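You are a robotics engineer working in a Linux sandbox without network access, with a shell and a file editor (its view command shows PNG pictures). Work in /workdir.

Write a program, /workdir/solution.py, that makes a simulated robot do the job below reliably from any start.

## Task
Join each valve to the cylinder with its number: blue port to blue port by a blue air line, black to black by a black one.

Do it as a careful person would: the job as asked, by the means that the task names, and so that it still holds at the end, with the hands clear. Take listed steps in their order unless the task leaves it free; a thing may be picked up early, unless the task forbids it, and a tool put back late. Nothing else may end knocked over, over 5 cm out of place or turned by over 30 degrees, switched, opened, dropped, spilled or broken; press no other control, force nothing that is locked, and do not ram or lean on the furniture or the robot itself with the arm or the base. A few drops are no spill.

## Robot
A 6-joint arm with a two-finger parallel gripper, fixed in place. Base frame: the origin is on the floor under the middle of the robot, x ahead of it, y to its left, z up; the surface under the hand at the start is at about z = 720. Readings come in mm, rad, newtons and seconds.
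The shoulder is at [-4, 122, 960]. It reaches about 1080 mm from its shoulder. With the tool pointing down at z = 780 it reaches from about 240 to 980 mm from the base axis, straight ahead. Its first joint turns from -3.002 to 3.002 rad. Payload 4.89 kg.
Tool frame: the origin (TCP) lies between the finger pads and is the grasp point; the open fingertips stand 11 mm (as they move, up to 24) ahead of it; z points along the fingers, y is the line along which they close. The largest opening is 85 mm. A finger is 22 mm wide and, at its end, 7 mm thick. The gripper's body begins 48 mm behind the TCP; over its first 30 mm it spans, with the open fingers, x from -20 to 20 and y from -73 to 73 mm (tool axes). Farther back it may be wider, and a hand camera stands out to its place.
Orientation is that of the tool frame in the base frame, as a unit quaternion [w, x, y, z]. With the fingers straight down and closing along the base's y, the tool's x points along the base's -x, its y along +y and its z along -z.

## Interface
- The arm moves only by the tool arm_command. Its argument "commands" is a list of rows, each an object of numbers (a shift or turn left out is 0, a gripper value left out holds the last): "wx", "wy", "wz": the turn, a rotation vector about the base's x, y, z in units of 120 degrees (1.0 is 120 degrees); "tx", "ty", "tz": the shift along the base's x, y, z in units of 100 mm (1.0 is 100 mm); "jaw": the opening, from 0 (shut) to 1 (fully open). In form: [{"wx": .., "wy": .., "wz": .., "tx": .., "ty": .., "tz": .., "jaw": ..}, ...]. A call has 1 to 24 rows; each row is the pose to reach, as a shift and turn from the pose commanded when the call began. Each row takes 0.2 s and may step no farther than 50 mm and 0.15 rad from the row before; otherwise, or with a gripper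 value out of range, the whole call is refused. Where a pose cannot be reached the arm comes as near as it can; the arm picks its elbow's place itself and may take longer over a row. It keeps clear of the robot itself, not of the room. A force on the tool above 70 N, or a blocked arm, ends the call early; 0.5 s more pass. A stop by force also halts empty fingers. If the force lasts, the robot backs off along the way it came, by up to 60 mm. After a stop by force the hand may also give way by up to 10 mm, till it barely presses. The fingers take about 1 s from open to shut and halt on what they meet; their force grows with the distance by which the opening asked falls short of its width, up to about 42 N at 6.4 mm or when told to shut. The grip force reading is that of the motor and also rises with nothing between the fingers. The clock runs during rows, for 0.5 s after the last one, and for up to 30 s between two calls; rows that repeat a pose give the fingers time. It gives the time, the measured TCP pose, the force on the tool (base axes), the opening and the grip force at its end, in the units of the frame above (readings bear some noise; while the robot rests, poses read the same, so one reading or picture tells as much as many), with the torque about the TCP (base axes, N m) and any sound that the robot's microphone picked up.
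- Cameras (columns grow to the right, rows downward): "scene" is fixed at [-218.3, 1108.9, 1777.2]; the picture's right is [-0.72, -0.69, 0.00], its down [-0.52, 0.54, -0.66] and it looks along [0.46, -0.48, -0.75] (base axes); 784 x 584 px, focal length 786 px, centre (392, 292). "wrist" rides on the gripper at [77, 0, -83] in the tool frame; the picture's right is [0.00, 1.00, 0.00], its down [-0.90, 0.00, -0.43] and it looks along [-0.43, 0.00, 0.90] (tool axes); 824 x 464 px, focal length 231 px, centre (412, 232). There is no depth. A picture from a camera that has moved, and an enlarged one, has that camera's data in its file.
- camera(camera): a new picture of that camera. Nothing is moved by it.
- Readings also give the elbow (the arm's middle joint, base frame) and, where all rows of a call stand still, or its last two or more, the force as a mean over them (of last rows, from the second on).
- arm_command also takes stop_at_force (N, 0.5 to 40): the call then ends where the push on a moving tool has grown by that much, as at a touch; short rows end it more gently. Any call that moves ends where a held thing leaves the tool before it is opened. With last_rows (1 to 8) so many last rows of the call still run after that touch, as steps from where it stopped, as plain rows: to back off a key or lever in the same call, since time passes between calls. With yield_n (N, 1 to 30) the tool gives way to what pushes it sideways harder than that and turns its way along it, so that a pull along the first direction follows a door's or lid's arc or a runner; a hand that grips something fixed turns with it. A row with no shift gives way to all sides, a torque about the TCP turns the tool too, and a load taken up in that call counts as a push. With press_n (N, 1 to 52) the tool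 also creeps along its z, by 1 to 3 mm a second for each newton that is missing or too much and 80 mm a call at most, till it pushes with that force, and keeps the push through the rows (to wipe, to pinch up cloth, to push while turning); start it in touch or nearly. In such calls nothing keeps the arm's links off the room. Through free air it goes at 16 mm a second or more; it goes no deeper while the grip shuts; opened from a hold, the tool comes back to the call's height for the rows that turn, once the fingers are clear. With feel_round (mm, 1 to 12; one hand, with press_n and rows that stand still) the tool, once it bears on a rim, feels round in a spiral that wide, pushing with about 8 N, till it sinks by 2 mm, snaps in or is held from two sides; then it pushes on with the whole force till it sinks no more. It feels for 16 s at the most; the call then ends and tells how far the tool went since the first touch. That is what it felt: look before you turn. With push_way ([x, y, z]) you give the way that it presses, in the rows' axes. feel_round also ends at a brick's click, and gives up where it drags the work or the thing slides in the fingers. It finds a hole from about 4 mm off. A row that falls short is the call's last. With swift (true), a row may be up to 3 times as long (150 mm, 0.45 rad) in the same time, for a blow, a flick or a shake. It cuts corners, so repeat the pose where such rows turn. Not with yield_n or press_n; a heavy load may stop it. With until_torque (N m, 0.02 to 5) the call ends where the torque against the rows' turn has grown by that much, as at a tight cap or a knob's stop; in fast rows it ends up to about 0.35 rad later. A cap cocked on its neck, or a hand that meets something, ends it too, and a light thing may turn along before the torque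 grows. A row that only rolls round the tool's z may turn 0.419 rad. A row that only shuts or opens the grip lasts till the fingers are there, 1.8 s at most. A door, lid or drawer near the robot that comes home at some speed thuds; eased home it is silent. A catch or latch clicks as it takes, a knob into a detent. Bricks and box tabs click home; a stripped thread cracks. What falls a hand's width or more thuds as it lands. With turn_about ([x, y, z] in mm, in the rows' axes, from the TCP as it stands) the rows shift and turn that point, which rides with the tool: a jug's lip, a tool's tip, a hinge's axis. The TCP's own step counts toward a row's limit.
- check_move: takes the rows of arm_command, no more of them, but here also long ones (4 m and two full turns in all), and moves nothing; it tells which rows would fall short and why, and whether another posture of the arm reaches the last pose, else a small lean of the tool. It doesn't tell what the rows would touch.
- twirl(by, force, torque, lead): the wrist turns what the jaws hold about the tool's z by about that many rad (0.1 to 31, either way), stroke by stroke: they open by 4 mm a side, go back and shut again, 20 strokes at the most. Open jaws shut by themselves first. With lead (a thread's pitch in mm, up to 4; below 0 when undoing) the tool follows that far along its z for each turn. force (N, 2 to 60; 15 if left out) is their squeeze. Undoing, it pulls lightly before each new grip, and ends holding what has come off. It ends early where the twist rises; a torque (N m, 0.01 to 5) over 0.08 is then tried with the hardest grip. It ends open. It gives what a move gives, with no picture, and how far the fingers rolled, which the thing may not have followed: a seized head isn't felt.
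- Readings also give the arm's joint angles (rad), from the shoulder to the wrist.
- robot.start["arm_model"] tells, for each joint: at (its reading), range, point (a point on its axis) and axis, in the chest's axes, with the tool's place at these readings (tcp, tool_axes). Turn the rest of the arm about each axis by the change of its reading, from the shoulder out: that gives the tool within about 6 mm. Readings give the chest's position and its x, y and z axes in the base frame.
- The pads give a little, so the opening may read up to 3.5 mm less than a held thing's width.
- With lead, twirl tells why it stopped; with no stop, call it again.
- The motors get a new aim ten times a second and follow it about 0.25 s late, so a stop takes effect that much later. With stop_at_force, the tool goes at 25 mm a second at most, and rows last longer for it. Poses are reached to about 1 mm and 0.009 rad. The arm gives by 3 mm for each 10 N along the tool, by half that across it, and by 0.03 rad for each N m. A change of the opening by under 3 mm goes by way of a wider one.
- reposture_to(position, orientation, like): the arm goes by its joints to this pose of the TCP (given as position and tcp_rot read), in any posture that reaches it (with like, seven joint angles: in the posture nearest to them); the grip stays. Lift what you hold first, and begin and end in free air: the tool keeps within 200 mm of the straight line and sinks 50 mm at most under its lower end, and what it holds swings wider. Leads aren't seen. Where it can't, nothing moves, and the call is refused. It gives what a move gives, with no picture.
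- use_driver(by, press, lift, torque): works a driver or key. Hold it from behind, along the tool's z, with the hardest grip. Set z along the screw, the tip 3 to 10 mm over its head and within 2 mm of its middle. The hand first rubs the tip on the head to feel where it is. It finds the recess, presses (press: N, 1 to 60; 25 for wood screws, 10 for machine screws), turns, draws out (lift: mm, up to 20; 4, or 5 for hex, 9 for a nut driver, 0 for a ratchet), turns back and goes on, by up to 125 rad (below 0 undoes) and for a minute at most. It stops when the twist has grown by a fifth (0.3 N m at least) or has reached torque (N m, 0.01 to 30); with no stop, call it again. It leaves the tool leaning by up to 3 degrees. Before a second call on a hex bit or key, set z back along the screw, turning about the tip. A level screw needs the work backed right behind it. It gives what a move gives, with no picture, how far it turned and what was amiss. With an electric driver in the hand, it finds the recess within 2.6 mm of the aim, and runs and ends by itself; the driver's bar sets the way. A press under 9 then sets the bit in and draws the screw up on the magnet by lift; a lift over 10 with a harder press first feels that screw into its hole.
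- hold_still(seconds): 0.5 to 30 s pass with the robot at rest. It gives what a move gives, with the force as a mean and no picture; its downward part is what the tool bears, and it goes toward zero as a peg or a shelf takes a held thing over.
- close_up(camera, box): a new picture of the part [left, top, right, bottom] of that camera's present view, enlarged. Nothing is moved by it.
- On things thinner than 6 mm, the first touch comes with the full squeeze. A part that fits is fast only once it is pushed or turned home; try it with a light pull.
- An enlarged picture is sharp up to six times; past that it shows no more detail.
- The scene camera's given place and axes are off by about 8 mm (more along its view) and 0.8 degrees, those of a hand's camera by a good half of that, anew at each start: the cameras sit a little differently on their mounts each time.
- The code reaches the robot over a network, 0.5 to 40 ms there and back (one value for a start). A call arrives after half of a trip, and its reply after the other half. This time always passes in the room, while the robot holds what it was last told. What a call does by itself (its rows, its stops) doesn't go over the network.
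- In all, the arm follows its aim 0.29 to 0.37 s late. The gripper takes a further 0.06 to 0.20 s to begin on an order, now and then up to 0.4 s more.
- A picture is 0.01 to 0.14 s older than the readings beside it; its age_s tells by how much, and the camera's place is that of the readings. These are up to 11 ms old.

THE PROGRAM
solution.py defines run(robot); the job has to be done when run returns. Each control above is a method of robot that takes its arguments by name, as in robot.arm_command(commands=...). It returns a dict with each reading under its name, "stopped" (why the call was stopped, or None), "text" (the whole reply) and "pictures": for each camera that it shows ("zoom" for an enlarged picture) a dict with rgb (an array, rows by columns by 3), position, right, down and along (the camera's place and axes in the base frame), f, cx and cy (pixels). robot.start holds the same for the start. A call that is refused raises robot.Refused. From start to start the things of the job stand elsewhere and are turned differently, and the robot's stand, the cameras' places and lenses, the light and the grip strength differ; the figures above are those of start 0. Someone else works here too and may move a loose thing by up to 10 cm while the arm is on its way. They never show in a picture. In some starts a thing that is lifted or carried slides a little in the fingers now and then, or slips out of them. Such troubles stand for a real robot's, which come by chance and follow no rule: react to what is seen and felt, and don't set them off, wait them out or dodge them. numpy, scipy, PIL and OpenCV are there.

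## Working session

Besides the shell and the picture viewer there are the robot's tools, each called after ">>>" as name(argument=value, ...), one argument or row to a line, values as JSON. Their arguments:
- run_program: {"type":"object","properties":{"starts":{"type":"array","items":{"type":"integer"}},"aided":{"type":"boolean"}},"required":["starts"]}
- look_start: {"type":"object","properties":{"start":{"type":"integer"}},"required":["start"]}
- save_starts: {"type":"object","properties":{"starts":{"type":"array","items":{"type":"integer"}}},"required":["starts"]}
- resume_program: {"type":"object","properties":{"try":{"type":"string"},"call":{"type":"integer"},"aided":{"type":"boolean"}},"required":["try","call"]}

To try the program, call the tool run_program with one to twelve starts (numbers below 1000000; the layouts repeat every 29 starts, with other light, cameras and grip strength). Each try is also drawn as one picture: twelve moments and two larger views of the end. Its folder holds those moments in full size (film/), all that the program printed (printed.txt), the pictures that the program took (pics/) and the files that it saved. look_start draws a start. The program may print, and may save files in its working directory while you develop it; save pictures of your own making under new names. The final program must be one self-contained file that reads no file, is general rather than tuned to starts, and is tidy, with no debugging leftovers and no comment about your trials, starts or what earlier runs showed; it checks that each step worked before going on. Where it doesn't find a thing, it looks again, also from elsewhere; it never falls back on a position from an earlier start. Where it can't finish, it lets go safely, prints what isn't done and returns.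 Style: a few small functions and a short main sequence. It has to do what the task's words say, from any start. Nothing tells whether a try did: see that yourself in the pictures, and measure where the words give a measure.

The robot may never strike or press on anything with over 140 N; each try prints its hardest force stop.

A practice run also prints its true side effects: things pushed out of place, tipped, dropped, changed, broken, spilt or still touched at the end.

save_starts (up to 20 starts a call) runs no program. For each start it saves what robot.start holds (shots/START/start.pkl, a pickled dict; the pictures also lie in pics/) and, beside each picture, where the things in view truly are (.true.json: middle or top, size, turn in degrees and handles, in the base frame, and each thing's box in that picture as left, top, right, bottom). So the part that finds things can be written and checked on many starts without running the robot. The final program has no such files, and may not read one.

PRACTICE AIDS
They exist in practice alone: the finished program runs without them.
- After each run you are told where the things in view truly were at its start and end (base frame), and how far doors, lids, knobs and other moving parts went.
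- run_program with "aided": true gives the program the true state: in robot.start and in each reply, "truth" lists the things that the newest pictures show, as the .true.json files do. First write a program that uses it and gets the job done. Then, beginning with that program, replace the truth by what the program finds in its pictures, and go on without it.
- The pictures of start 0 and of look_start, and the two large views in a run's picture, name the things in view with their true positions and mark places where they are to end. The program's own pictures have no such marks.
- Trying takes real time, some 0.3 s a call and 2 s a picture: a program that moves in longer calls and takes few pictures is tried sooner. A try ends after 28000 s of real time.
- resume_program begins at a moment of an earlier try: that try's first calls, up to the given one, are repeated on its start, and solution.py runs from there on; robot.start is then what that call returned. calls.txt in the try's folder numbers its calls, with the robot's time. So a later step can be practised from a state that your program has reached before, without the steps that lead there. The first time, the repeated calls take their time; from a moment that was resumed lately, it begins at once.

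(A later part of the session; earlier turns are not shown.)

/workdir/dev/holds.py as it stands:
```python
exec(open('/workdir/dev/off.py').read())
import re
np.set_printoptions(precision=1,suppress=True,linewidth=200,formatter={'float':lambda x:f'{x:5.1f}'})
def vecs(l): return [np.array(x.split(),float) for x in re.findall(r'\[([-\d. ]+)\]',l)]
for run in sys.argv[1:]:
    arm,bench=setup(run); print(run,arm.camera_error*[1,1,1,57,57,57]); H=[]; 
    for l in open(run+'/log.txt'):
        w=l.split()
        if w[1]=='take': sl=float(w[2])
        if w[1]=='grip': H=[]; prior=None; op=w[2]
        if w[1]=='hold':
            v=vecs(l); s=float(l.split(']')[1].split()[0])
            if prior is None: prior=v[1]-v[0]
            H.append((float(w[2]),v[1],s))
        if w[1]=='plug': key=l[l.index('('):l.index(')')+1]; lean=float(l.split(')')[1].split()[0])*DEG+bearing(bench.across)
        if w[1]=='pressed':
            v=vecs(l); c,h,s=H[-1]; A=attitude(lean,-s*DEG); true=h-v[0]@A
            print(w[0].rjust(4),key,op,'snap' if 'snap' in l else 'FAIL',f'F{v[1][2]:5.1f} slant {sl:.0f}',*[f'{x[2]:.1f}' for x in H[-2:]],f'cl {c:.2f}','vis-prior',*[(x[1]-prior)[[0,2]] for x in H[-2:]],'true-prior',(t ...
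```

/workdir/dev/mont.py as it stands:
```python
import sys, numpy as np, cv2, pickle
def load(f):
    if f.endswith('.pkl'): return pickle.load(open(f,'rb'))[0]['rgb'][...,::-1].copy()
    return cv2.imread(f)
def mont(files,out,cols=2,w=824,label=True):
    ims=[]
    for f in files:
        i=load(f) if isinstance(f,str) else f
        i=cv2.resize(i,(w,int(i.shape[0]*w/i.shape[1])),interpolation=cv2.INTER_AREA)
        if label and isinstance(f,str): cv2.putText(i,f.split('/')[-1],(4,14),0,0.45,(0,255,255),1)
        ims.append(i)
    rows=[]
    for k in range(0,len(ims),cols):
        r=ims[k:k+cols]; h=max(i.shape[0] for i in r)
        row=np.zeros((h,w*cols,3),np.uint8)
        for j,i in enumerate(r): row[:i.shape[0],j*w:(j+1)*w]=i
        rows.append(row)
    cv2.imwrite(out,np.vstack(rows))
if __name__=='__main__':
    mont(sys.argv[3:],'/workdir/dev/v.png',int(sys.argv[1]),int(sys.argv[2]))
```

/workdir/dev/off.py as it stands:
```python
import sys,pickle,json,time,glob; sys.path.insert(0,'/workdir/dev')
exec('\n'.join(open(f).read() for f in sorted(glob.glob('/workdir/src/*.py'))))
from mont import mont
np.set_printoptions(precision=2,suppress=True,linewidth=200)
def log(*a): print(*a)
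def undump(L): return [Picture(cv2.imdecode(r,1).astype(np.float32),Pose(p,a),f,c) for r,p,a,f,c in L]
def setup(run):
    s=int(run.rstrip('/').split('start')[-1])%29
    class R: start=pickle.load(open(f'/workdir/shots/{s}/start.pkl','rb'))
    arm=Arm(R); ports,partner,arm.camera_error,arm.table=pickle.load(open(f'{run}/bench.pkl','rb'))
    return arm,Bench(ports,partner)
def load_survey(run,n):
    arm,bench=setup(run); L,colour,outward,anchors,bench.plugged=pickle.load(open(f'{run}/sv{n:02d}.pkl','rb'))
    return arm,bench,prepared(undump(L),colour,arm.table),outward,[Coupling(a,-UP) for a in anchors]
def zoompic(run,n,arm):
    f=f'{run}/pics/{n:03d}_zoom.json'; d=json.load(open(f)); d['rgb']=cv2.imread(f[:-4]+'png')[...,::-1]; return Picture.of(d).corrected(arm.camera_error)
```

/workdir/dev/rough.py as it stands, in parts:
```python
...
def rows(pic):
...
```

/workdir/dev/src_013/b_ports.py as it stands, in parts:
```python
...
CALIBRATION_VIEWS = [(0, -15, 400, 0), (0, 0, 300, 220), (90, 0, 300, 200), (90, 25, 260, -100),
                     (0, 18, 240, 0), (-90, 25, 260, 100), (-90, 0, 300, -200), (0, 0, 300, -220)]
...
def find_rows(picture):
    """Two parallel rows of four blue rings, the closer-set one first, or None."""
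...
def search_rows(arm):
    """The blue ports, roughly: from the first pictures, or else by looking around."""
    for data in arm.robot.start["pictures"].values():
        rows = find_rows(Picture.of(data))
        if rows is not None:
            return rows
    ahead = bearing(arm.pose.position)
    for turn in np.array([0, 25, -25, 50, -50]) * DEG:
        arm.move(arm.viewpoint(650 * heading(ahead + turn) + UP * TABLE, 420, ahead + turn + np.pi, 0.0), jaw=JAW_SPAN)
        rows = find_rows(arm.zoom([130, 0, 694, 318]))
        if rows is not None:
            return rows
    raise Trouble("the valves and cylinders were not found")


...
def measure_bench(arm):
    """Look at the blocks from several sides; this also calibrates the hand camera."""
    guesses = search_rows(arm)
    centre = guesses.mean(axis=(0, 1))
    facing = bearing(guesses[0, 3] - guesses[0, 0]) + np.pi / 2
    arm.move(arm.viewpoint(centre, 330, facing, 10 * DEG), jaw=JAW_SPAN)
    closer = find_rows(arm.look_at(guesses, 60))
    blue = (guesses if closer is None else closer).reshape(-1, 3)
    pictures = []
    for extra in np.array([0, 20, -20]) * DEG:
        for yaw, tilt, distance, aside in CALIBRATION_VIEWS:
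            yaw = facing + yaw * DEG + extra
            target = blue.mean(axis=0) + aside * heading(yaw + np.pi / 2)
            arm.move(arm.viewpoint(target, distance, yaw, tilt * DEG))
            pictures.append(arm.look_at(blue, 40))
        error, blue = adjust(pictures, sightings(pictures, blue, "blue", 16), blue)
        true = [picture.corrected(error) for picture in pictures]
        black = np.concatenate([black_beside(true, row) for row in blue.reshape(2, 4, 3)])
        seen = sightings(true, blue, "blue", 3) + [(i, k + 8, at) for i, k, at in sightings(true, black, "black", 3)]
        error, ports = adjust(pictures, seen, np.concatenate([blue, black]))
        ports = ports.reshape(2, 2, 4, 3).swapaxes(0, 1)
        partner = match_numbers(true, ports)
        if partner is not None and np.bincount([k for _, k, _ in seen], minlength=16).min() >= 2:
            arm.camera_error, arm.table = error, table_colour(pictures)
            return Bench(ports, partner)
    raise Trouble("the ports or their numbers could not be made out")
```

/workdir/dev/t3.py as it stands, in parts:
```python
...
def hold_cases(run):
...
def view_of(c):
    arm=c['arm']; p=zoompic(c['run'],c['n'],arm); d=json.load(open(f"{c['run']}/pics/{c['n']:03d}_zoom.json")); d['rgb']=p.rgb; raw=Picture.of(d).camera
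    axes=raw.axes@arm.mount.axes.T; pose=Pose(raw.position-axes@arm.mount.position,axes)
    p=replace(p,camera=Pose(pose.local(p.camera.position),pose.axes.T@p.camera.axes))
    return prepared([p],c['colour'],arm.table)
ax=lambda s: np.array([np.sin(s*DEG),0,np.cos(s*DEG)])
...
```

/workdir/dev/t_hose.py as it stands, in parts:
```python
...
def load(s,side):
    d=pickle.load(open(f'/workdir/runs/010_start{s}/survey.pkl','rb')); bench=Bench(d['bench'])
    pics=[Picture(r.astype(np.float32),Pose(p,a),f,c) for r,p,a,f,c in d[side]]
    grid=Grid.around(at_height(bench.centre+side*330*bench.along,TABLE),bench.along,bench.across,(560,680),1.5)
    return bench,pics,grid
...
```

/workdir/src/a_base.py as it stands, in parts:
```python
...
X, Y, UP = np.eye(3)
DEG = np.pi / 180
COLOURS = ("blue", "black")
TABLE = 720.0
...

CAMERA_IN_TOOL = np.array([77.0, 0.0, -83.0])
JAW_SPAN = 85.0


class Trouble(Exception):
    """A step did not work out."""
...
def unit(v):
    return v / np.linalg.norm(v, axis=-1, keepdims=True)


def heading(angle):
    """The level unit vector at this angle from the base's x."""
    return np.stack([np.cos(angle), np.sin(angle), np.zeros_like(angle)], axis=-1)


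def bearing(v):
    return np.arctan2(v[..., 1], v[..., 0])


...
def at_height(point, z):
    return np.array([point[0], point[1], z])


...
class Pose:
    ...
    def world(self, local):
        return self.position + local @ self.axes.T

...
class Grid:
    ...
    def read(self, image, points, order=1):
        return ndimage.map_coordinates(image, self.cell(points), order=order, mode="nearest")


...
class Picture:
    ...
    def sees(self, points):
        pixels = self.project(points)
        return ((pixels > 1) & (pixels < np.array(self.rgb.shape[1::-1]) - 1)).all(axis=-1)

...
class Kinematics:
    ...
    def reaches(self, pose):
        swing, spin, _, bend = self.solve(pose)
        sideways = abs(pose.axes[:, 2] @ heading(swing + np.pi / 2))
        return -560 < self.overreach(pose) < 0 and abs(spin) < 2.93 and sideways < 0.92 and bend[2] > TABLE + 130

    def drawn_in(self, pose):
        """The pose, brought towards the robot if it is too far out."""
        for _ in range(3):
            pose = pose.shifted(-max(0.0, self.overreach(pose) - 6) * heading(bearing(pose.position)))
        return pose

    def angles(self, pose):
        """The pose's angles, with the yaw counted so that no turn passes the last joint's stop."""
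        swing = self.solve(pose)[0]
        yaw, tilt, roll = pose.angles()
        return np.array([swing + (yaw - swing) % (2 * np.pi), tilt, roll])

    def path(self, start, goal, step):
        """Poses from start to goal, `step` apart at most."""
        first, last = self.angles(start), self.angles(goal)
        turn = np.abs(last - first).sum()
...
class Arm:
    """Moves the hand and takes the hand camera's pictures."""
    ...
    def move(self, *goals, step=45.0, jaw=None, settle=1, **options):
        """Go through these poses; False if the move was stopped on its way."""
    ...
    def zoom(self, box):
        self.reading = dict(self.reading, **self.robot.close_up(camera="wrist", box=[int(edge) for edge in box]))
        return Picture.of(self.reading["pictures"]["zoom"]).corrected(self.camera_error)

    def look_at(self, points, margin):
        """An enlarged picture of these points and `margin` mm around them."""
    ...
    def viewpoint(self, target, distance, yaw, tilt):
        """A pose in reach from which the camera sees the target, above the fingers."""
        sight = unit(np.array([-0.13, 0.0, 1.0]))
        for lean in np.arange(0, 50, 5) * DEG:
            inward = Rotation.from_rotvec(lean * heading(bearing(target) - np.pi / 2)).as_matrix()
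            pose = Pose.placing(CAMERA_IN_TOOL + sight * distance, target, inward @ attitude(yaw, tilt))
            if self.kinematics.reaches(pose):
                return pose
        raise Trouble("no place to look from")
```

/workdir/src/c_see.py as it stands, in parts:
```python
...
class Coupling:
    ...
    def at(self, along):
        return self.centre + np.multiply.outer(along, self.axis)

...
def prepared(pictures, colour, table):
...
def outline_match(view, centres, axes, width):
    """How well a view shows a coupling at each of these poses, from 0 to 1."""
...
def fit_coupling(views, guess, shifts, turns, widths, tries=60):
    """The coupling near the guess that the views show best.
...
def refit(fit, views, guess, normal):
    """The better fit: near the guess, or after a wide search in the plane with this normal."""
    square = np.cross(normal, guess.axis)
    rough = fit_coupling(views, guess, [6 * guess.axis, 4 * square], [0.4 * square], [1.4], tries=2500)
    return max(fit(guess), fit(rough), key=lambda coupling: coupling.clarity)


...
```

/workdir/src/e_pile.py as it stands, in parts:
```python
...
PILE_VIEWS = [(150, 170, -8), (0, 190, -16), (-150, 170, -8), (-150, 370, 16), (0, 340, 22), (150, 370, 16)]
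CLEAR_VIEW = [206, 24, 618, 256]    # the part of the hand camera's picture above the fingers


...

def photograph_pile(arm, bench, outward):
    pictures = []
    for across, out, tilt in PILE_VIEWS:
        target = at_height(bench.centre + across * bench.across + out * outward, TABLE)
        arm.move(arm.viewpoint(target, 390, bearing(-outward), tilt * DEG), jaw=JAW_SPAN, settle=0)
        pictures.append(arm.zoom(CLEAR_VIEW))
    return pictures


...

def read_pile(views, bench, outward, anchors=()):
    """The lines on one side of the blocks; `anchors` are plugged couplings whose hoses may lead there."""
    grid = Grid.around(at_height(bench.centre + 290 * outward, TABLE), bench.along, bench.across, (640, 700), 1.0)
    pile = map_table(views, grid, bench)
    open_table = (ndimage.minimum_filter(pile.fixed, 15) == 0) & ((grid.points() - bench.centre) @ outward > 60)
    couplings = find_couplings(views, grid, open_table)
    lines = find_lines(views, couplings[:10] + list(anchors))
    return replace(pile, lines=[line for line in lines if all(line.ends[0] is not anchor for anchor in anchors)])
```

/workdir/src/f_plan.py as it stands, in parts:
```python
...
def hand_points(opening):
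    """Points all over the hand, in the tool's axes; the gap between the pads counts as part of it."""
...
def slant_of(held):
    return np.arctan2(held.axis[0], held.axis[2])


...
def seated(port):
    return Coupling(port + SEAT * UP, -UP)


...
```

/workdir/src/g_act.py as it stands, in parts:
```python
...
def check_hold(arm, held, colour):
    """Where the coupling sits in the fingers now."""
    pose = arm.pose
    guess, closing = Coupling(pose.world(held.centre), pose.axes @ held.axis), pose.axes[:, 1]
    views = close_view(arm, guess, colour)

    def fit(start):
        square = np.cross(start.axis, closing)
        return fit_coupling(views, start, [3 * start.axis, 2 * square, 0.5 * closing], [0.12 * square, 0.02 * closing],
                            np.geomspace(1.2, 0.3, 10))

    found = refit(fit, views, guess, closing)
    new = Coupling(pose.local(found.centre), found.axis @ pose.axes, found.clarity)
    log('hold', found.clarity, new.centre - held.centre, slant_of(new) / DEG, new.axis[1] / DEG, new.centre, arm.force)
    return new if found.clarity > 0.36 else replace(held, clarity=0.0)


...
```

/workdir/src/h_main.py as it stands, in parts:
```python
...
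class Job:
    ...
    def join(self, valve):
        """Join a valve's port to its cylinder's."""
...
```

View /workdir/dev/v.png

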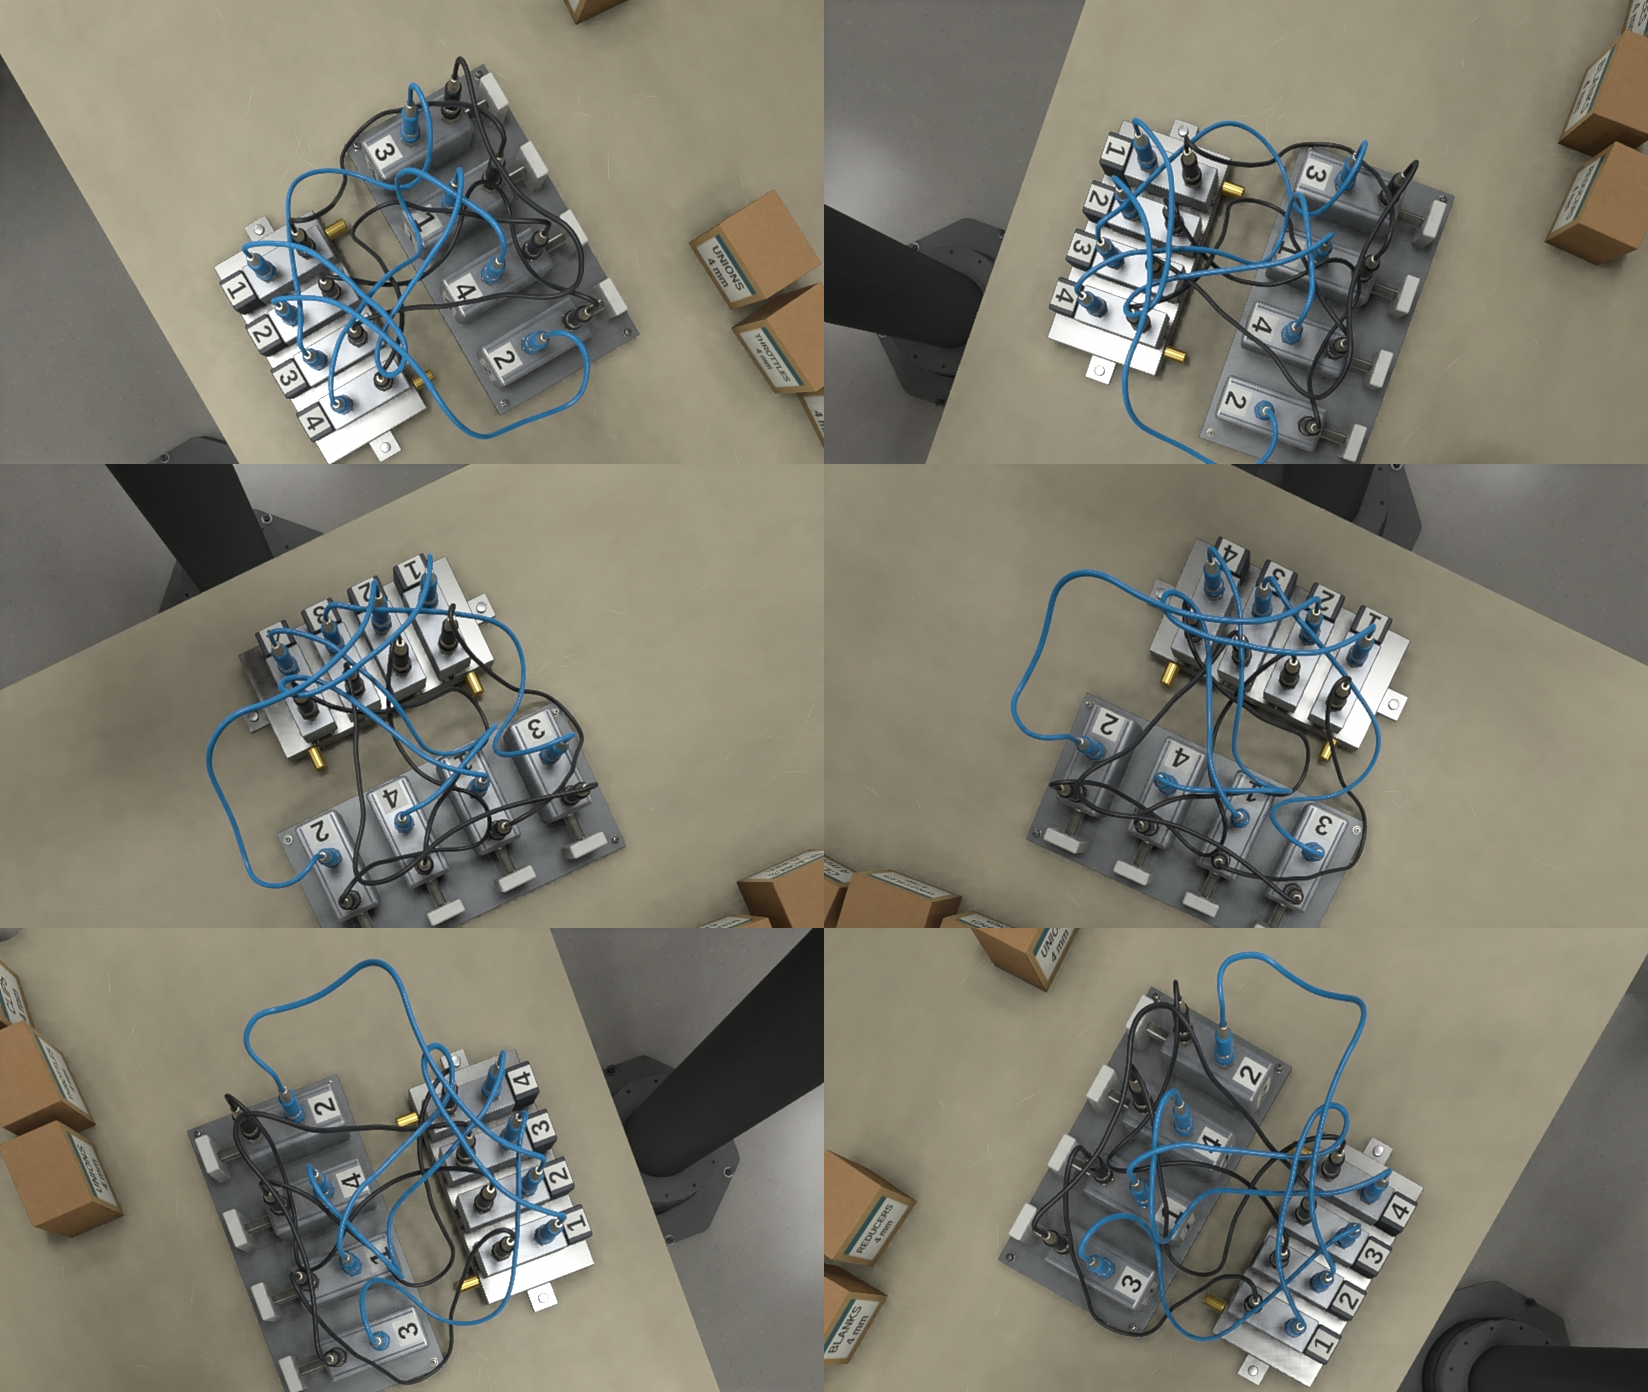

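```bash
cd /workdir && time python3 dev/t3.py | head -40; python3 dev/holds.py runs/014_start10 runs/014_start17 | cut -c1-200
```

```text
10 99 (0, 1, 3) True 32.0 32.41 [-153  -55  -47    0  -38  -47  -82] [-157  -84  -56    0  -25  -60 -108]
10 105 (0, 1, 3) True 32.0 38.14 [-136  -56  -34  -15  -21    0  -28] [-143  -53  -33    0  -29  -17  -59]
10 176 (1, 1, 2) True 32.0 31.74 [-113  -44  -11    0  -26  -31  -68] [-119  -49  -10    0  -12  -40  -78]
10 181 (1, 1, 2) True 32.0 31.84 [ -83  -84    0   -4  -18  -34  -88] [ -94  -59   -3    0  -44  -69 -104]
10 257 (0, 1, 2) False 32.0 31.21 [-144  -71  -26   -7  -17    0  -59] [-163  -91  -42    0  -12  -35  -69]
10 263 (0, 1, 2) False 32.0 36.99 [-160  -73  -31  -14    0   -5  -59] [-151  -59  -15    0   -8  -24  -67]
10 283 (0, 1, 2) True 32.0 37.09 [-144  -94  -35   -7   -6    0  -58] [-136 -101  -53    0   -5  -21  -68]
10 289 (0, 1, 2) True 32.0 36.73 [-151  -53  -28  -13   -7    0  -31] [-144  -75  -51   -2    0   -8  -41]
10 354 (1, 1, 0) False 40.0 35.45 [ -58    0  -10  -46  -42  -68  -90] [ -71    0  -10  -38  -43  -48  -65]
10 359 (1, 1, 0) False 40.0 33.28 [ -29    0  -39  -46  -88 -112 -134] [ -36    0  -24  -38  -68  -90 -119]
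10 387 (1, 1, 0) True 40.0 32.68 [   0   -6   -0   -3  -18  -38  -55] [   0  -19  -11  -16  -46  -64  -84]
10 393 (1, 1, 0) True 40.0 32.64 [  -1    0  -25  -61  -88  -83 -111] [ -16    0  -24  -51  -79  -95  -95]
10 471 (0, 1, 1) True 32.0 32.47 [-137  -68  -26    0  -13  -11  -43] [-138  -85  -40    0  -21  -17  -59]
10 477 (0, 1, 1) True 32.0 34.9 [-144  -38  -12  -13    0  -33  -78] [-110  -32    0   -3  -12  -31  -75]
10 710 (1, 1, 1) True 32.0 29.58 [ -78  -25    0  -38  -24  -14  -52] [-100  -37    0  -42  -41  -49  -86]
10 715 (1, 1, 1) True 32.0 30.94 [ -78  -29  -19    0  -23  -41  -74] [ -96  -40   -9    0  -26  -61  -92]
10 800 (0, 0, 0) True 32.0 31.23 [-106  -47    0   -7   -8  -17  -75] [ -99  -46  -21    0  -14  -38  -74]
10 806 (0, 0, 0) True 32.0 36.25 [-177  -66  -33   -3    0  -13  -29] [-157  -60  -23    0   -8  -43  -59]
10 877 (1, 0, 1) True 32.0 32.95 [-117  -70  -16    0   -8   -9  -62] [-108  -57  -24    0   -7  -17  -65]
10 882 (1, 0, 1) True 32.0 33.45 [-140  -63  -20    0   -7  -17  -61] [-102  -49  -16    0   -1  -15  -61]
25 92 (0, 1, 3) True 32.0 30.05 [ -68  -15    0   -4  -56  -80 -115] [ -44  -29  -18    0  -29  -43  -93]
25 98 (0, 1, 3) True 32.0 35.83 [-118  -79  -10   -5    0  -15 -106] [-106  -62   -2    0  -19  -53 -117]
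25 166 (1, 1, 2) True 32.0 31.29 [ -67  -33    0   -5  -14  -39  -85] [ -66  -34    0  -10  -26  -59  -80]
25 171 (1, 1, 2) True 32.0 29.35 [ -68  -55    0  -19  -22  -21  -51] [ -62  -54    0  -21  -33  -38  -67]
25 241 (0, 1, 2) True 32.0 32.82 [ -97  -47  -24    0   -6  -24  -33] [-106  -40  -28   -5    0  -13  -41]
25 247 (0, 1, 2) True 32.0 34.87 [-116  -50  -18  -12    0  -22  -69] [-105  -51  -13    0   -9  -18  -55]
25 307 (1, 1, 0) True 32.0 31.52 [ -74  -41  -15    0  -23  -44  -83] [ -58  -28  -16    0  -42  -56 -103]
25 312 (1, 1, 0) True 32.0 39.53 [-119  -35   -6  -12    0   -1   -8] [-147  -31    0  -15  -28  -31  -25]
25 379 (0, 1, 1) True 40.0 41.44 [-100  -79  -56    0   -8  -51  -77] [ -91  -64  -43    0  -20  -48  -69]
25 385 (0, 1, 1) True 40.0 41.72 [-125  -94  -45   -9    0  -30  -28] [-103 -109  -43   -6    0  -23   -5]
25 458 (1, 1, 3) False 32.0 31.02 [ -52  -48    0   -1  -37  -56  -98] [ -46  -20   -3    0  -23  -52  -76]
25 463 (1, 1, 3) False 32.0 38.64 [-142  -70  -20  -11  -10    0  -24] [-133  -63   -3    0   -9   -4  -30]
25 476 (1, 1, 3) True 32.0 31.32 [ -63  -38   -6    0  -18  -51  -89] [ -54  -28   -5    0  -10  -38  -86]
25 706 (0, 0, 0) True 32.0 31.98 [-106  -63  -18   -1    0  -17  -56] [ -72  -49  -19    0   -9  -37  -70]
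25 712 (0, 0, 0) True 32.0 37.66 [-169  -96  -51  -29  -30    0  -28] [-125  -57  -23    0  -34  -14  -51]
25 782 (1, 0, 1) False 40.0 40.74 [ -52  -47  -25    0  -16  -25  -63] [ -58  -49  -25    0   -9  -28  -78]
25 787 (1, 0, 1) False 40.0 43.65 [ -68  -50  -26  -36    0   -5  -31] [ -47  -35  -23   -7   -1    0  -22]
25 800 (1, 0, 1) True 40.0 47.25 [-159 -135  -59  -16  -28    0   -7] [-101  -91  -68  -42  -38   -5    0]
25 806 (1, 0, 1) True 40.0 42.9 [ -83  -75  -56  -10   -1  -29    0] [ -71  -74  -55  -44   -1  -10    0]
25 874 (0, 0, 1) True 32.0 34.11 [-136  -71  -17    0   -3   -8  -62] [-101  -80  -29    0   -8  -12  -38]
runs/014_start10 [  3.0   0.8   3.0  -0.1  -0.0   0.4]
 112 (0, 1, 3) 13.60 snap F  9.2 slant 32 32.4 38.1 cl 0.65 vis-prior [ -0.3   0.3] [ -0.5   0.9] true-prior [ -0.2  -0.6   0.0] gapz -0.5
 193 (1, 1, 2) 13.50 snap F  7.4 slant 32 31.7 31.8 cl 0.56 vis-prior [ -0.3   0.0] [ -0.3   0.2] true-prior [  0.7   0.4  -0.3] gapz 0.1
 274 (0, 1, 2) 13.60 FAIL F 10.4 slant 32 31.2 37.0 cl 0.58 vis-prior [  0.2   0.7] [ -0.8   1.7] true-prior [ -0.2  -0.5   6.8] gapz 4.4
 297 (0, 1, 2) 13.60 snap F  9.4 slant 32 37.1 36.7 cl 0.54 vis-prior [ -1.7   1.6] [ -1.7   0.9] true-prior [ -1.3  -0.5  -1.4] gapz -1.6
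 378 (1, 1, 0) 13.10 FAIL F  7.4 slant 40 35.5 33.3 cl 0.59 vis-prior [ -3.8   5.9] [ -2.6   4.1] true-prior [  3.7  -1.4  10.7] gapz 9.0
 404 (1, 1, 0) 13.10 snap F  7.6 slant 40 32.7 32.6 cl 0.56 vis-prior [  0.0  -2.1] [ -2.0   1.2] true-prior [  0.2   0.9  -1.6] gapz -1.2
 484 (0, 1, 1) 13.60 snap F 10.3 slant 32 32.5 34.9 cl 0.58 vis-prior [  0.3   1.4] [  0.0   2.3] true-prior [  0.7  -0.4  -0.4] gapz -1.8
 563 (1, 1, 3) 13.40 snap F  6.8 slant 32 29.4 31.4 cl 0.58 vis-prior [  0.8  -1.5] [ -0.3  -0.3] true-prior [ -0.3   0.5   0.5] gapz 0.7
 648 (0, 1, 0) 13.70 snap F  9.8 slant 32 33.2 32.5 cl 0.52 vis-prior [ -0.7   1.5] [ -0.2   0.8] true-prior [  0.1  -0.8  -1.7] gapz -2.0
 721 (1, 1, 1) 13.40 snap F  8.8 slant 32 29.6 30.9 cl 0.57 vis-prior [  0.6  -0.6] [  0.3   0.0] true-prior [ -0.2   0.3   0.3] gapz -0.0
 814 (0, 0, 0) 13.70 snap F  8.9 slant 32 31.2 36.2 cl 0.64 vis-prior [  0.4  -0.6] [ -0.3   0.5] true-prior [ -0.3   0.4  -1.0] gapz -1.2
 887 (1, 0, 1) 13.90 snap F  6.3 slant 32 33.0 33.5 cl 0.59 vis-prior [  0.1   0.4] [  0.2   0.6] true-prior [  0.3   0.4   0.7] gapz 0.1
 967 (0, 0, 1) 13.70 snap F  9.7 slant 32 35.5 35.7 cl 0.67 vis-prior [ -0.7   1.2] [ -0.5   0.5] true-prior [ -0.2  -0.5  -0.6] gapz -0.7
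1038 (1, 0, 3) 13.50 snap F  9.9 slant 32 31.2 31.4 cl 0.63 vis-prior [  0.6  -0.2] [ -0.2   0.3] true-prior [ -1.2  -0.7  -1.4] gapz -2.0
1115 (0, 0, 2) 13.80 snap F 10.0 slant 32 32.7 34.3 cl 0.68 vis-prior [ -0.5   0.5] [ -0.9   0.9] true-prior [ -0.1  -0.5  -0.9] gapz -1.0
1193 (1, 0, 0) 13.20 snap F  8.6 slant 32 36.3 33.9 cl 0.52 vis-prior [  0.1   0.7] [ -0.4   1.0] true-prior [  0.1   0.1  -1.0] gapz -1.4
1268 (0, 0, 3) 13.40 snap F  8.0 slant 32 34.5 31.9 cl 0.64 vis-prior [ -1.1   1.2] [ -0.7   0.7] true-prior [ -0.2  -0.4  -0.4] gapz -0.7
1340 (1, 0, 2) 13.10 snap F  7.3 slant 32 32.4 30.7 cl 0.60 vis-prior [ -1.3   0.9] [ -1.3   0.7] true-prior [ -0.5  -0.5   0.9] gapz 0.6
runs/014_start17 [ -0.0   2.8  -1.2   0.7   0.1  -0.2]
 115 (0, 1, 3) 13.50 snap F 10.3 slant 32 31.7 37.8 cl 0.57 vis-prior [ -0.1   0.2] [ -0.6   2.5] true-prior [ -0.2  -0.0   1.4] gapz -0.6
 232 (0, 1, 3) 13.70 FAIL F  7.7 slant 32 29.5 34.4 cl 0.63 vis-prior [ -0.5  -0.6] [ -1.7   1.4] true-prior [ -0.2  -0.0   4.6] gapz 3.5
 255 (0, 1, 3) 13.70 snap F  7.7 slant 32 33.5 28.8 cl 0.58 vis-prior [ -2.6   2.3] [ -1.8   0.4] true-prior [  0.0  -0.3  -0.2] gapz 0.4
 357 (1, 1, 2) 13.00 snap F  7.7 slant 40 32.3 31.6 cl 0.59 vis-prior [ -1.5   0.8] [ -1.6   0.9] true-prior [  0.2   0.0   0.4] gapz 0.5
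 433 (0, 1, 2) 13.60 snap F  7.6 slant 32 34.5 35.0 cl 0.55 vis-prior [ -1.2   2.5] [ -1.0   2.5] true-prior [  0.5   0.1   0.1] gapz -1.1
 502 (1, 1, 0) 13.20 snap F  7.2 slant 32 31.1 31.5 cl 0.53 vis-prior [ -1.4  -3.5] [ -2.6  -1.8] true-prior [ -1.9   0.1  -1.2] gapz 0.9
 624 (0, 1, 1) 13.50 snap F  7.5 slant 32 31.9 35.0 cl 0.58 vis-prior [ -1.0   1.8] [ -0.8   1.5] true-prior [ -0.7  -0.1   1.8] gapz 0.3
 704 (1, 1, 3) 13.90 snap F  7.8 slant 32 31.2 29.2 cl 0.54 vis-prior [ -2.4   3.6] [ -1.9   2.6] true-prior [ -0.1   0.3   1.0] gapz -0.5
 799 (0, 1, 0) 13.60 snap F  7.0 slant 105 30.6 30.6 cl 0.54 vis-prior [ -0.2   0.4] [ -0.7   1.8] true-prior [  0.2   0.1   1.3] gapz -0.0
 871 (1, 1, 1) 13.50 snap F  7.2 slant 32 31.4 36.3 cl 0.47 vis-prior [ -0.4   0.9] [ -0.3   0.9] true-prior [ -0.7   0.1   2.0] gapz 0.7
 966 (0, 0, 0) 13.70 FAIL F  8.6 slant 32 36.0 39.3 cl 0.64 vis-prior [ -0.8   1.0] [ -1.4   1.7] true-prior [  0.3   0.0   5.6] gapz 4.1
 996 (0, 0, 0) 13.70 snap F  6.8 slant 32 38.7 36.4 cl 0.62 vis-prior [ -0.8   0.3] [ -1.1   0.6] true-prior [ -0.8  -0.2   0.4] gapz 0.0
1081 (1, 0, 1) 13.50 snap F  8.0 slant 40 42.2 45.8 cl 0.46 vis-prior [  1.1   0.2] [  0.7   0.2] true-prior [ -0.0   0.2   1.2] gapz 0.2
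1153 (0, 0, 1) 13.90 snap F  7.1 slant 32 37.2 32.3 cl 0.62 vis-prior [ -1.6   2.4] [ -0.5   0.7] true-prior [  0.1   0.0   0.8] gapz 0.4
1221 (1, 0, 3) 13.80 snap F  7.3 slant 48 46.5 44.8 cl 0.63 vis-prior [ -0.4   0.2] [ -1.6   1.2] true-prior [  0.1  -0.2   0.5] gapz 0.7
1297 (0, 0, 2) 13.50 snap F  6.8 slant 32 34.6 32.9 cl 0.64 vis-prior [ -1.3   1.5] [ -0.9   1.4] true-prior [  0.1  -0.1   0.7] gapz 0.0
1373 (1, 0, 0) 13.70 snap F  6.3 slant 32 35.4 33.0 cl 0.56 vis-prior [ -0.3   2.4] [  0.4   1.4] true-prior [  0.6   0.1   2.3] gapz 0.9
1449 (0, 0, 3) 13.70 snap F  7.2 slant 32 32.7 29.4 cl 0.68 vis-prior [ -0.9   1.7] [  0.0  -0.4] true-prior [  0.3  -0.1   0.6] gapz 1.0
1523 (1, 0, 2) 13.20 snap F 10.0 slant 32 32.1 30.9 cl 0.51 vis-prior [ -0.2   0.9] [  0.0   0.6] true-prior [ -0.2   0.6   2.3] gapz 1.3
real	0m13.271s
user	0m13.407s
sys	0m0.064s
```

```bash
cd /workdir && cat > dev/t4.py <<'E'
exec(open('/workdir/dev/t3.py').read().split("if __name__")[0])
def variant(V,held,final,rounds,share,tries=60):
    guess=held; closing=Y
    def fit(start):
        square = np.cross(start.axis, closing)
        return fit_coupling(V, start, [3 * start.axis, 2 * square, 0.5 * closing], [0.12 * square, 0.02 * closing], np.geomspace(1.2, final, rounds),tries)
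    f=refit(fit,V,guess,closing)
    if share:
        turn=np.linalg.norm(f.axis-guess.axis); w=share*np.exp(-(turn/0.2)**2)
        a=unit(f.axis+w*(guess.axis-f.axis)); sq=np.cross(a,Y)
        f=fit_coupling(V,Coupling(f.centre,a),[a,1.5*sq,.3*Y],[],np.geomspace(.6,final,6))
    return f
cases=[c for run in ('014_start10','014_start17','014_start21','014_start25') for c in hold_cases('/workdir/runs/'+run) if c['slant']==32]
Vs=[view_of(c) for c in cases]
for name,args in dict(A=(.3,10,0),B=(.15,12,0),B2=(.15,12,0,150),C=(.15,12,.6),D=(.1,12,.6),E=(.2,12,.6)).items():
    t=time.time(); R=[]
    for c,V in zip(cases,Vs):
        p=Coupling(c['prior'],ax(32)); f=variant(V,p,*args); d=f.centre-p.centre
        R.append([slant_of(f)/DEG-32,d@p.axis,d@np.cross(Y,p.axis),d[1],f.axis[1]/DEG,f.clarity, (f.at(24.)-p.at(24.))@np.cross(Y,p.axis)])
    R=np.array(R); print(name,len(R),f'{(time.time()-t)/len(R):.2f}s','median',np.median(R,0),'mad',1.48*np.median(np.abs(R-np.median(R,0)),0),'|slant|>4:',(np.abs(R[:,0])>4).sum(),'mincl',np.sort(R[:,5])[:4])
E
python3 dev/t4.py
```

```text
A 118 0.17s median [ 0.95  0.34 -1.25 -0.3  -0.15  0.59 -0.71] mad [2.7  0.71 0.92 0.42 0.53 0.07 1.  ] |slant|>4: 20 mincl [0.43 0.47 0.49 0.49]
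B 118 0.18s median [ 0.01  0.14 -0.76 -0.34 -0.04  0.46 -0.62] mad [2.39 0.6  0.8  0.41 0.53 0.04 0.75] |slant|>4: 16 mincl [0.35 0.35 0.36 0.37]
B2 118 0.30s median [ 0.63  0.32 -1.14 -0.31 -0.12  0.45 -0.72] mad [2.54 0.62 1.08 0.43 0.6  0.04 0.91] |slant|>4: 22 mincl [0.3  0.34 0.35 0.35]
C 118 0.21s median [ 0.    0.12 -0.81 -0.32 -0.02  0.45 -0.7 ] mad [0.99 0.52 0.62 0.41 0.22 0.04 0.57] |slant|>4: 0 mincl [0.32 0.34 0.35 0.37]
D 118 0.20s median [-0.06  0.1  -0.8  -0.31 -0.03  0.36 -0.74] mad [1.   0.51 0.64 0.41 0.27 0.03 0.55] |slant|>4: 0 mincl [0.25 0.27 0.28 0.29]
E 118 0.21s median [ 0.19  0.11 -0.86 -0.31 -0.04  0.52 -0.7 ] mad [1.17 0.56 0.72 0.42 0.23 0.04 0.74] |slant|>4: 0 mincl [0.36 0.4  0.41 0.42]
```

```bash
cd /workdir && cat > dev/t5.py <<'E'
exec(open('/workdir/dev/off.py').read())
np.set_printoptions(precision=2,linewidth=220)
for run in sys.argv[1:]:
    arm,bench=setup(run); L,pl=pickle.load(open(f'{run}/final.pkl','rb')); pics=undump(L); print(run,len(pl))
    for colour in (0,1):
        V=prepared(pics,COLOURS[colour],arm.table); out=[]
        for block,place in np.ndindex(2,4):
            key=(block,colour,place); s=seated(bench.ports[key]); dz=np.arange(-3,12.1,.25)
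            C=s.centre+dz[:,None]*UP; A=np.tile(-UP,(len(dz),1))
            sc=np.mean([outline_match(v,C,A,0.5) for v in V if v.sees(s.at(np.array([-22.,12]))).all()],axis=0)
            out.append(f"{'P' if key in pl else 'e'}{dz[sc.argmax()]:5.2f} {sc.max():.2f}/{sc[np.abs(dz-dz[sc.argmax()])>2.5].max():.2f}")
        print('  ',COLOURS[colour].ljust(5),' | '.join(out))
E
python3 dev/t5.py runs/013_start0 runs/013_start10 runs/014_start*
```

```text
runs/013_start0 16
   blue  P 3.50 0.20/0.19 | P 0.25 0.18/0.18 | P 2.75 0.19/0.19 | P 2.00 0.19/0.18 | P 3.50 0.15/0.14 | P 0.25 0.16/0.15 | P 3.50 0.16/0.15 | P 3.75 0.15/0.14
   black P-1.00 0.25/0.25 | P-1.50 0.24/0.23 | P 2.25 0.20/0.20 | P 2.25 0.26/0.25 | P 2.25 0.19/0.17 | P 1.75 0.20/0.19 | P 2.25 0.20/0.18 | P 1.75 0.23/0.22
runs/013_start10 3
   blue  e 9.25 0.20/0.19 | e 8.50 0.21/0.20 | e 6.50 0.19/0.19 | e 8.25 0.21/0.20 | e 7.50 0.21/0.20 | e 6.50 0.22/0.22 | e 7.00 0.22/0.21 | e 8.00 0.23/0.22
   black e-3.00 0.16/0.15 | P 1.00 0.30/0.28 | e-3.00 0.19/0.17 | P 1.00 0.28/0.26 | e 7.00 0.23/0.23 | e 4.00 0.23/0.22 | e 4.25 0.23/0.23 | P 1.00 0.29/0.23
runs/014_start10 16
   blue  P 0.75 0.23/0.21 | P 1.50 0.24/0.23 | P 1.50 0.25/0.23 | P 1.25 0.25/0.23 | P 1.75 0.22/0.19 | P 1.50 0.20/0.19 | P 1.00 0.20/0.19 | P 1.00 0.22/0.19
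   black P 1.25 0.25/0.22 | P 1.25 0.24/0.23 | P 0.75 0.27/0.27 | P 0.75 0.27/0.26 | P 1.50 0.24/0.20 | P 0.75 0.24/0.20 | P 1.00 0.22/0.20 | P 1.25 0.28/0.25
runs/014_start17 16
   blue  P 1.50 0.25/0.23 | P 2.00 0.23/0.22 | P 1.75 0.26/0.23 | P 1.50 0.23/0.20 | P 2.50 0.19/0.17 | P 3.75 0.18/0.17 | P 2.75 0.17/0.17 | P 1.25 0.23/0.21
   black P 1.75 0.24/0.23 | P-2.25 0.24/0.24 | P 1.50 0.24/0.24 | P-1.25 0.26/0.26 | P 2.75 0.25/0.21 | P 3.00 0.25/0.22 | P 2.25 0.27/0.24 | P 1.75 0.28/0.24
runs/014_start21 16
   blue  P 1.25 0.24/0.22 | P 2.50 0.22/0.22 | P 1.75 0.25/0.24 | P 1.75 0.24/0.22 | P 1.50 0.20/0.17 | P 0.75 0.20/0.18 | P 0.50 0.18/0.17 | P 0.75 0.20/0.18
   black P 1.25 0.28/0.26 | P 0.25 0.23/0.22 | P 1.00 0.26/0.25 | P 1.00 0.31/0.29 | P 1.00 0.30/0.23 | P 0.50 0.26/0.23 | P 0.50 0.26/0.23 | P 1.00 0.27/0.23
runs/014_start25 16
   blue  P 4.25 0.21/0.20 | P 1.00 0.22/0.21 | P 1.25 0.22/0.21 | P 0.50 0.20/0.20 | P 2.50 0.19/0.16 | P 2.25 0.19/0.18 | P 2.50 0.14/0.13 | P 2.25 0.18/0.16
   black P 1.75 0.25/0.23 | P 1.50 0.25/0.24 | P-1.50 0.20/0.20 | P 1.00 0.26/0.25 | P 1.00 0.23/0.21 | P-3.00 0.18/0.17 | P 0.75 0.23/0.20 | P 2.00 0.24/0.21
```

```bash
cd /workdir && ls shots | wc -l && cat > dev/t6.py <<'E'
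exec(open('/workdir/dev/off.py').read())
np.set_printoptions(precision=0,linewidth=220)
H=hand_points(85)
for s in range(29):
    class R: start=pickle.load(open(f'/workdir/shots/{s}/start.pkl','rb'))
    arm=Arm(R); rows=search_rows(arm); along=unit((rows[:,3]-rows[:,0]).mean(0)); across=np.cross(UP,along); c=rows.mean((0,1))+20*unit(rows[1].mean(0)-rows[0].mean(0))
    poses=[arm.viewpoint(c+20*UP,400,bearing(across)+y*DEG,-36*DEG) for y in (-140,-90,-45,0,45,90,140)]
    inc=[np.arccos(unit(p.world(CAMERA_IN_TOOL)-c)[2])/DEG for p in poses]
    path=[q for a,b in zip(poses,poses[1:]) for q in arm.kinematics.path(a,b,45)]
    print(s,c,round(np.hypot(*c[:2])),np.array(inc),'low',round(min(q.world(H)[:,2].min() for q in path)-TABLE),len(path),sum(not arm.kinematics.reaches(q) for q in path))
E
python3 dev/t6.py
```

```text
29
0 [479. 548. 766.] 728 [28. 42. 42. 42. 42. 42. 32.] low 309 44 0
1 [469. 499. 766.] 685 [31. 42. 42. 42. 42. 42. 35.] low 309 42 0
2 [417. 560. 766.] 698 [27. 42. 42. 42. 42. 42. 36.] low 309 43 0
3 [479. 492. 766.] 686 [31. 42. 42. 42. 42. 42. 35.] low 309 42 0
4 [469. 476. 766.] 668 [35. 42. 42. 42. 42. 42. 35.] low 309 42 0
5 [485. 480. 766.] 682 [32. 42. 42. 42. 42. 42. 35.] low 309 42 0
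6 [536. 573. 766.] 784 [26. 42. 42. 42. 42. 42. 29.] low 309 45 0Traceback (most recent call last):
  File "/workdir/dev/t6.py", line 7, in <module>
    poses=[arm.viewpoint(c+20*UP,400,bearing(across)+y*DEG,-36*DEG) for y in (-140,-90,-45,0,45,90,140)]
           ~~~~~~~~~~~~~^^^^^^^^^^^^^^^^^^^^^^^^^^^^^^^^^^^^^^^^^^^
  File "<string>", line 319, in viewpoint
Trouble: no place to look from
```

```bash
cd /workdir && cp -r src dev/src_014 && python3 - <<'E'
import re
def sub(f,a,b):
    s=open(f).read(); assert s.count(a)==1,(f,a,s.count(a)); open(f,'w').write(s.replace(a,b))
sub('src/a_base.py','''        """A pose in reach from which the camera sees the target, above the fingers."""''','''        """A pose in reach from which the camera sees the target, above the fingers, or None."""''')
sub('src/a_base.py','''                return pose
        raise Trouble("no place to look from")
''','''                return pose
        return None

    def tour(self, stations, subject=None, margin=0.0):
        """Pictures of the subject's points, or of all that is in clear view, from each viewpoint in reach."""
        pictures = []
        for pose in filter(None, itertools.starmap(self.viewpoint, stations)):
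            if self.move(pose, jaw=JAW_SPAN, settle=0 if subject is None else 1):
                pictures.append(self.zoom(CLEAR_VIEW) if subject is None else self.look_at(subject, margin))
        return pictures
''')
sub('src/a_base.py','''CAMERA_IN_TOOL = np.array([77.0, 0.0, -83.0])
''','''CAMERA_IN_TOOL = np.array([77.0, 0.0, -83.0])
CLEAR_VIEW = [206, 24, 618, 256]    # the part of the hand camera's picture above the fingers
''')
sub('src/e_pile.py','''CLEAR_VIEW = [206, 24, 618, 256]    # the part of the hand camera's picture above the fingers
''','')
sub('src/b_ports.py','''    for turn in np.array([0, 25, -25, 50, -50]) * DEG:
        arm.move(arm.viewpoint(650 * heading(ahead + turn) + UP * TABLE, 420, ahead + turn + np.pi, 0.0), jaw=JAW_SPAN)
        rows = find_rows(arm.zoom([130, 0, 694, 318]))
        if rows is not None:
            return rows
''','''    for way in ahead + np.array([0, 20, -20, 40, -40, 60, -60]) * DEG:
        for rows in map(find_rows, arm.tour([(680 * heading(way) + UP * TABLE, 450, way + np.pi, 0.0)])):
            if rows is not None:
                return rows
''')
sub('src/b_ports.py','''    guesses = search_rows(arm)
    centre = guesses.mean(axis=(0, 1))
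    facing = bearing(guesses[0, 3] - guesses[0, 0]) + np.pi / 2
    arm.move(arm.viewpoint(centre, 330, facing, 10 * DEG), jaw=JAW_SPAN)
    closer = find_rows(arm.look_at(guesses, 60))
    blue = (guesses if closer is None else closer).reshape(-1, 3)
    pictures = []
    for extra in np.array([0, 20, -20]) * DEG:
        for yaw, tilt, distance, aside in CALIBRATION_VIEWS:
            yaw = facing + yaw * DEG + extra
            target = blue.mean(axis=0) + aside * heading(yaw + np.pi / 2)
            arm.move(arm.viewpoint(target, distance, yaw, tilt * DEG))
            pictures.append(arm.look_at(blue, 40))
''','''    rows = search_rows(arm)
    facing = bearing(rows[0, 3] - rows[0, 0]) + np.pi / 2
    closer = map(find_rows, arm.tour([(rows.mean(axis=(0, 1)), 330, facing, 10 * DEG)], rows, 60))
    blue = next((found for found in closer if found is not None), rows).reshape(-1, 3)
    pictures = []
    for ahead in facing + np.array([0, 20, -20]) * DEG:
        pictures += arm.tour([(blue.mean(axis=0) + aside * heading(ahead + (yaw + 90) * DEG), distance, ahead + yaw * DEG, tilt * DEG)
                              for yaw, tilt, distance, aside in CALIBRATION_VIEWS], blue, 40)
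''')
s=open('src/e_pile.py').read()
a=s.index('def photograph_pile'); b=s.index('def read_pile')
s=s[:a]+'''def photograph_pile(arm, bench, outward, shift):
    return arm.tour([(at_height(bench.centre + across * bench.across + out * outward + shift, TABLE), 390, bearing(-outward), tilt * DEG)
                     for across, out, tilt in PILE_VIEWS])


'''+s[b:]
open('src/e_pile.py','w').write(s)
sub('src/g_act.py','''                            np.geomspace(1.2, 0.3, 10))

    found = refit(fit, views, guess, closing)
''','''                            np.geomspace(1.2, 0.2, 12))

    found = refit(fit, views, guess, closing)
    # One picture tells the slant poorly, so a small change of it counts only in part.
    turn = found.axis - guess.axis
    axis = unit(found.axis - 0.6 * np.exp(-(turn @ turn) / 0.04) * turn)
    found = fit_coupling(views, Coupling(found.centre, axis), [axis, 1.5 * np.cross(axis, closing), 0.3 * closing], [],
                         np.geomspace(0.6, 0.2, 6))
''')
sub('src/g_act.py','found.clarity > 0.36 else','found.clarity > 0.31 else')
E
cat > dev/t6.py <<'E'
exec(open('/workdir/dev/off.py').read())
np.set_printoptions(precision=0,linewidth=220)
H=hand_points(85)
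for s in range(29):
    class R: start=pickle.load(open(f'/workdir/shots/{s}/start.pkl','rb'))
    arm=Arm(R); rows=search_rows(arm); along=unit((rows[:,3]-rows[:,0]).mean(0)); across=np.cross(UP,along); c=rows.mean((0,1))+20*unit(rows[1].mean(0)-rows[0].mean(0))
    poses=[arm.viewpoint(c+20*UP,340,bearing(across)+y*DEG,-42*DEG) for y in (-135,-90,-55,-20,20,55,90,135)]
    inc=[np.arccos(unit(p.world(CAMERA_IN_TOOL)-c)[2])/DEG if p else 0 for p in poses]; poses=list(filter(None,poses))
    path=[q for a,b in zip(poses,poses[1:]) for q in arm.kinematics.path(a,b,45)]
    print(s,round(np.hypot(*c[:2])),np.array(inc),'low',round(min(q.world(H)[:,2].min() for q in path)-TABLE),len(path),sum(not arm.kinematics.reaches(q) for q in path))
E
python3 dev/t6.py
```

```text
0 728 [34. 47. 47. 47. 47. 47. 47. 41.] low 252 43 0
1 685 [40. 47. 47. 47. 47. 47. 47. 44.] low 252 40 0
2 698 [36. 47. 47. 47. 47. 47. 47. 44.] low 252 41 0
3 686 [40. 47. 47. 47. 47. 47. 47. 41.] low 252 41 0
4 668 [40. 47. 47. 47. 47. 47. 47. 44.] low 252 40 0
5 682 [41. 47. 47. 47. 47. 47. 47. 41.] low 252 41 0
6 784 [33. 47. 47. 47. 47. 47. 47. 36.] low 252 46 0
7 772 [36. 47. 47. 47. 47. 47. 47. 35.] low 252 45 0
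8 688 [40. 47. 47. 47. 47. 47. 47. 41.] low 252 41 0
9 684 [37. 47. 47. 47. 47. 47. 47. 44.] low 252 41 0
10 638 [39. 47. 47. 47. 47. 47. 47. 47.] low 252 39 0
11 680 [36. 47. 47. 47. 47. 47. 47. 47.] low 252 40 0
12 680 [36. 47. 47. 47. 47. 47. 47. 44.] low 252 41 0
13 634 [39. 47. 47. 47. 47. 47. 47. 47.] low 252 39 0
14 677 [44. 47. 47. 47. 47. 47. 47. 40.] low 252 40 0
15 631 [43. 47. 47. 47.  0. 47. 47. 47.] low 252 38 0
16 756 [35. 47. 47. 47. 47. 47. 47. 38.] low 252 44 0
17 617 [47. 47. 47. 47.  0. 47. 47. 47.] low 252 37 1
18 682 [41. 47. 47. 47. 47. 47. 47. 40.] low 252 41 0
19 745 [39. 47. 47. 47. 47. 47. 47. 37.] low 252 43 0
20 666 [35. 47. 47. 47. 47. 47. 47. 47.] low 252 40 0
21 737 [38. 47. 47. 47. 47. 47. 47. 38.] low 252 43 0
22 732 [39. 47. 47. 47. 47. 47. 47.  0.] low 252 34 0
23 735 [34. 47. 47. 47. 47. 47. 47. 39.] low 252 44 0
24 731 [39. 47. 47. 47. 47. 47. 47.  0.] low 252 34 0
25 791 [31. 46. 47. 47. 47. 47. 47. 38.] low 249 46 0
26 692 [41. 47. 47. 47. 47. 47. 47. 40.] low 252 41 0
27 691 [37. 47. 47. 47. 47. 47. 47. 44.] low 252 41 0
28 630 [43. 47. 47. 47. 47. 47. 47. 47.] low 252 38 2
```

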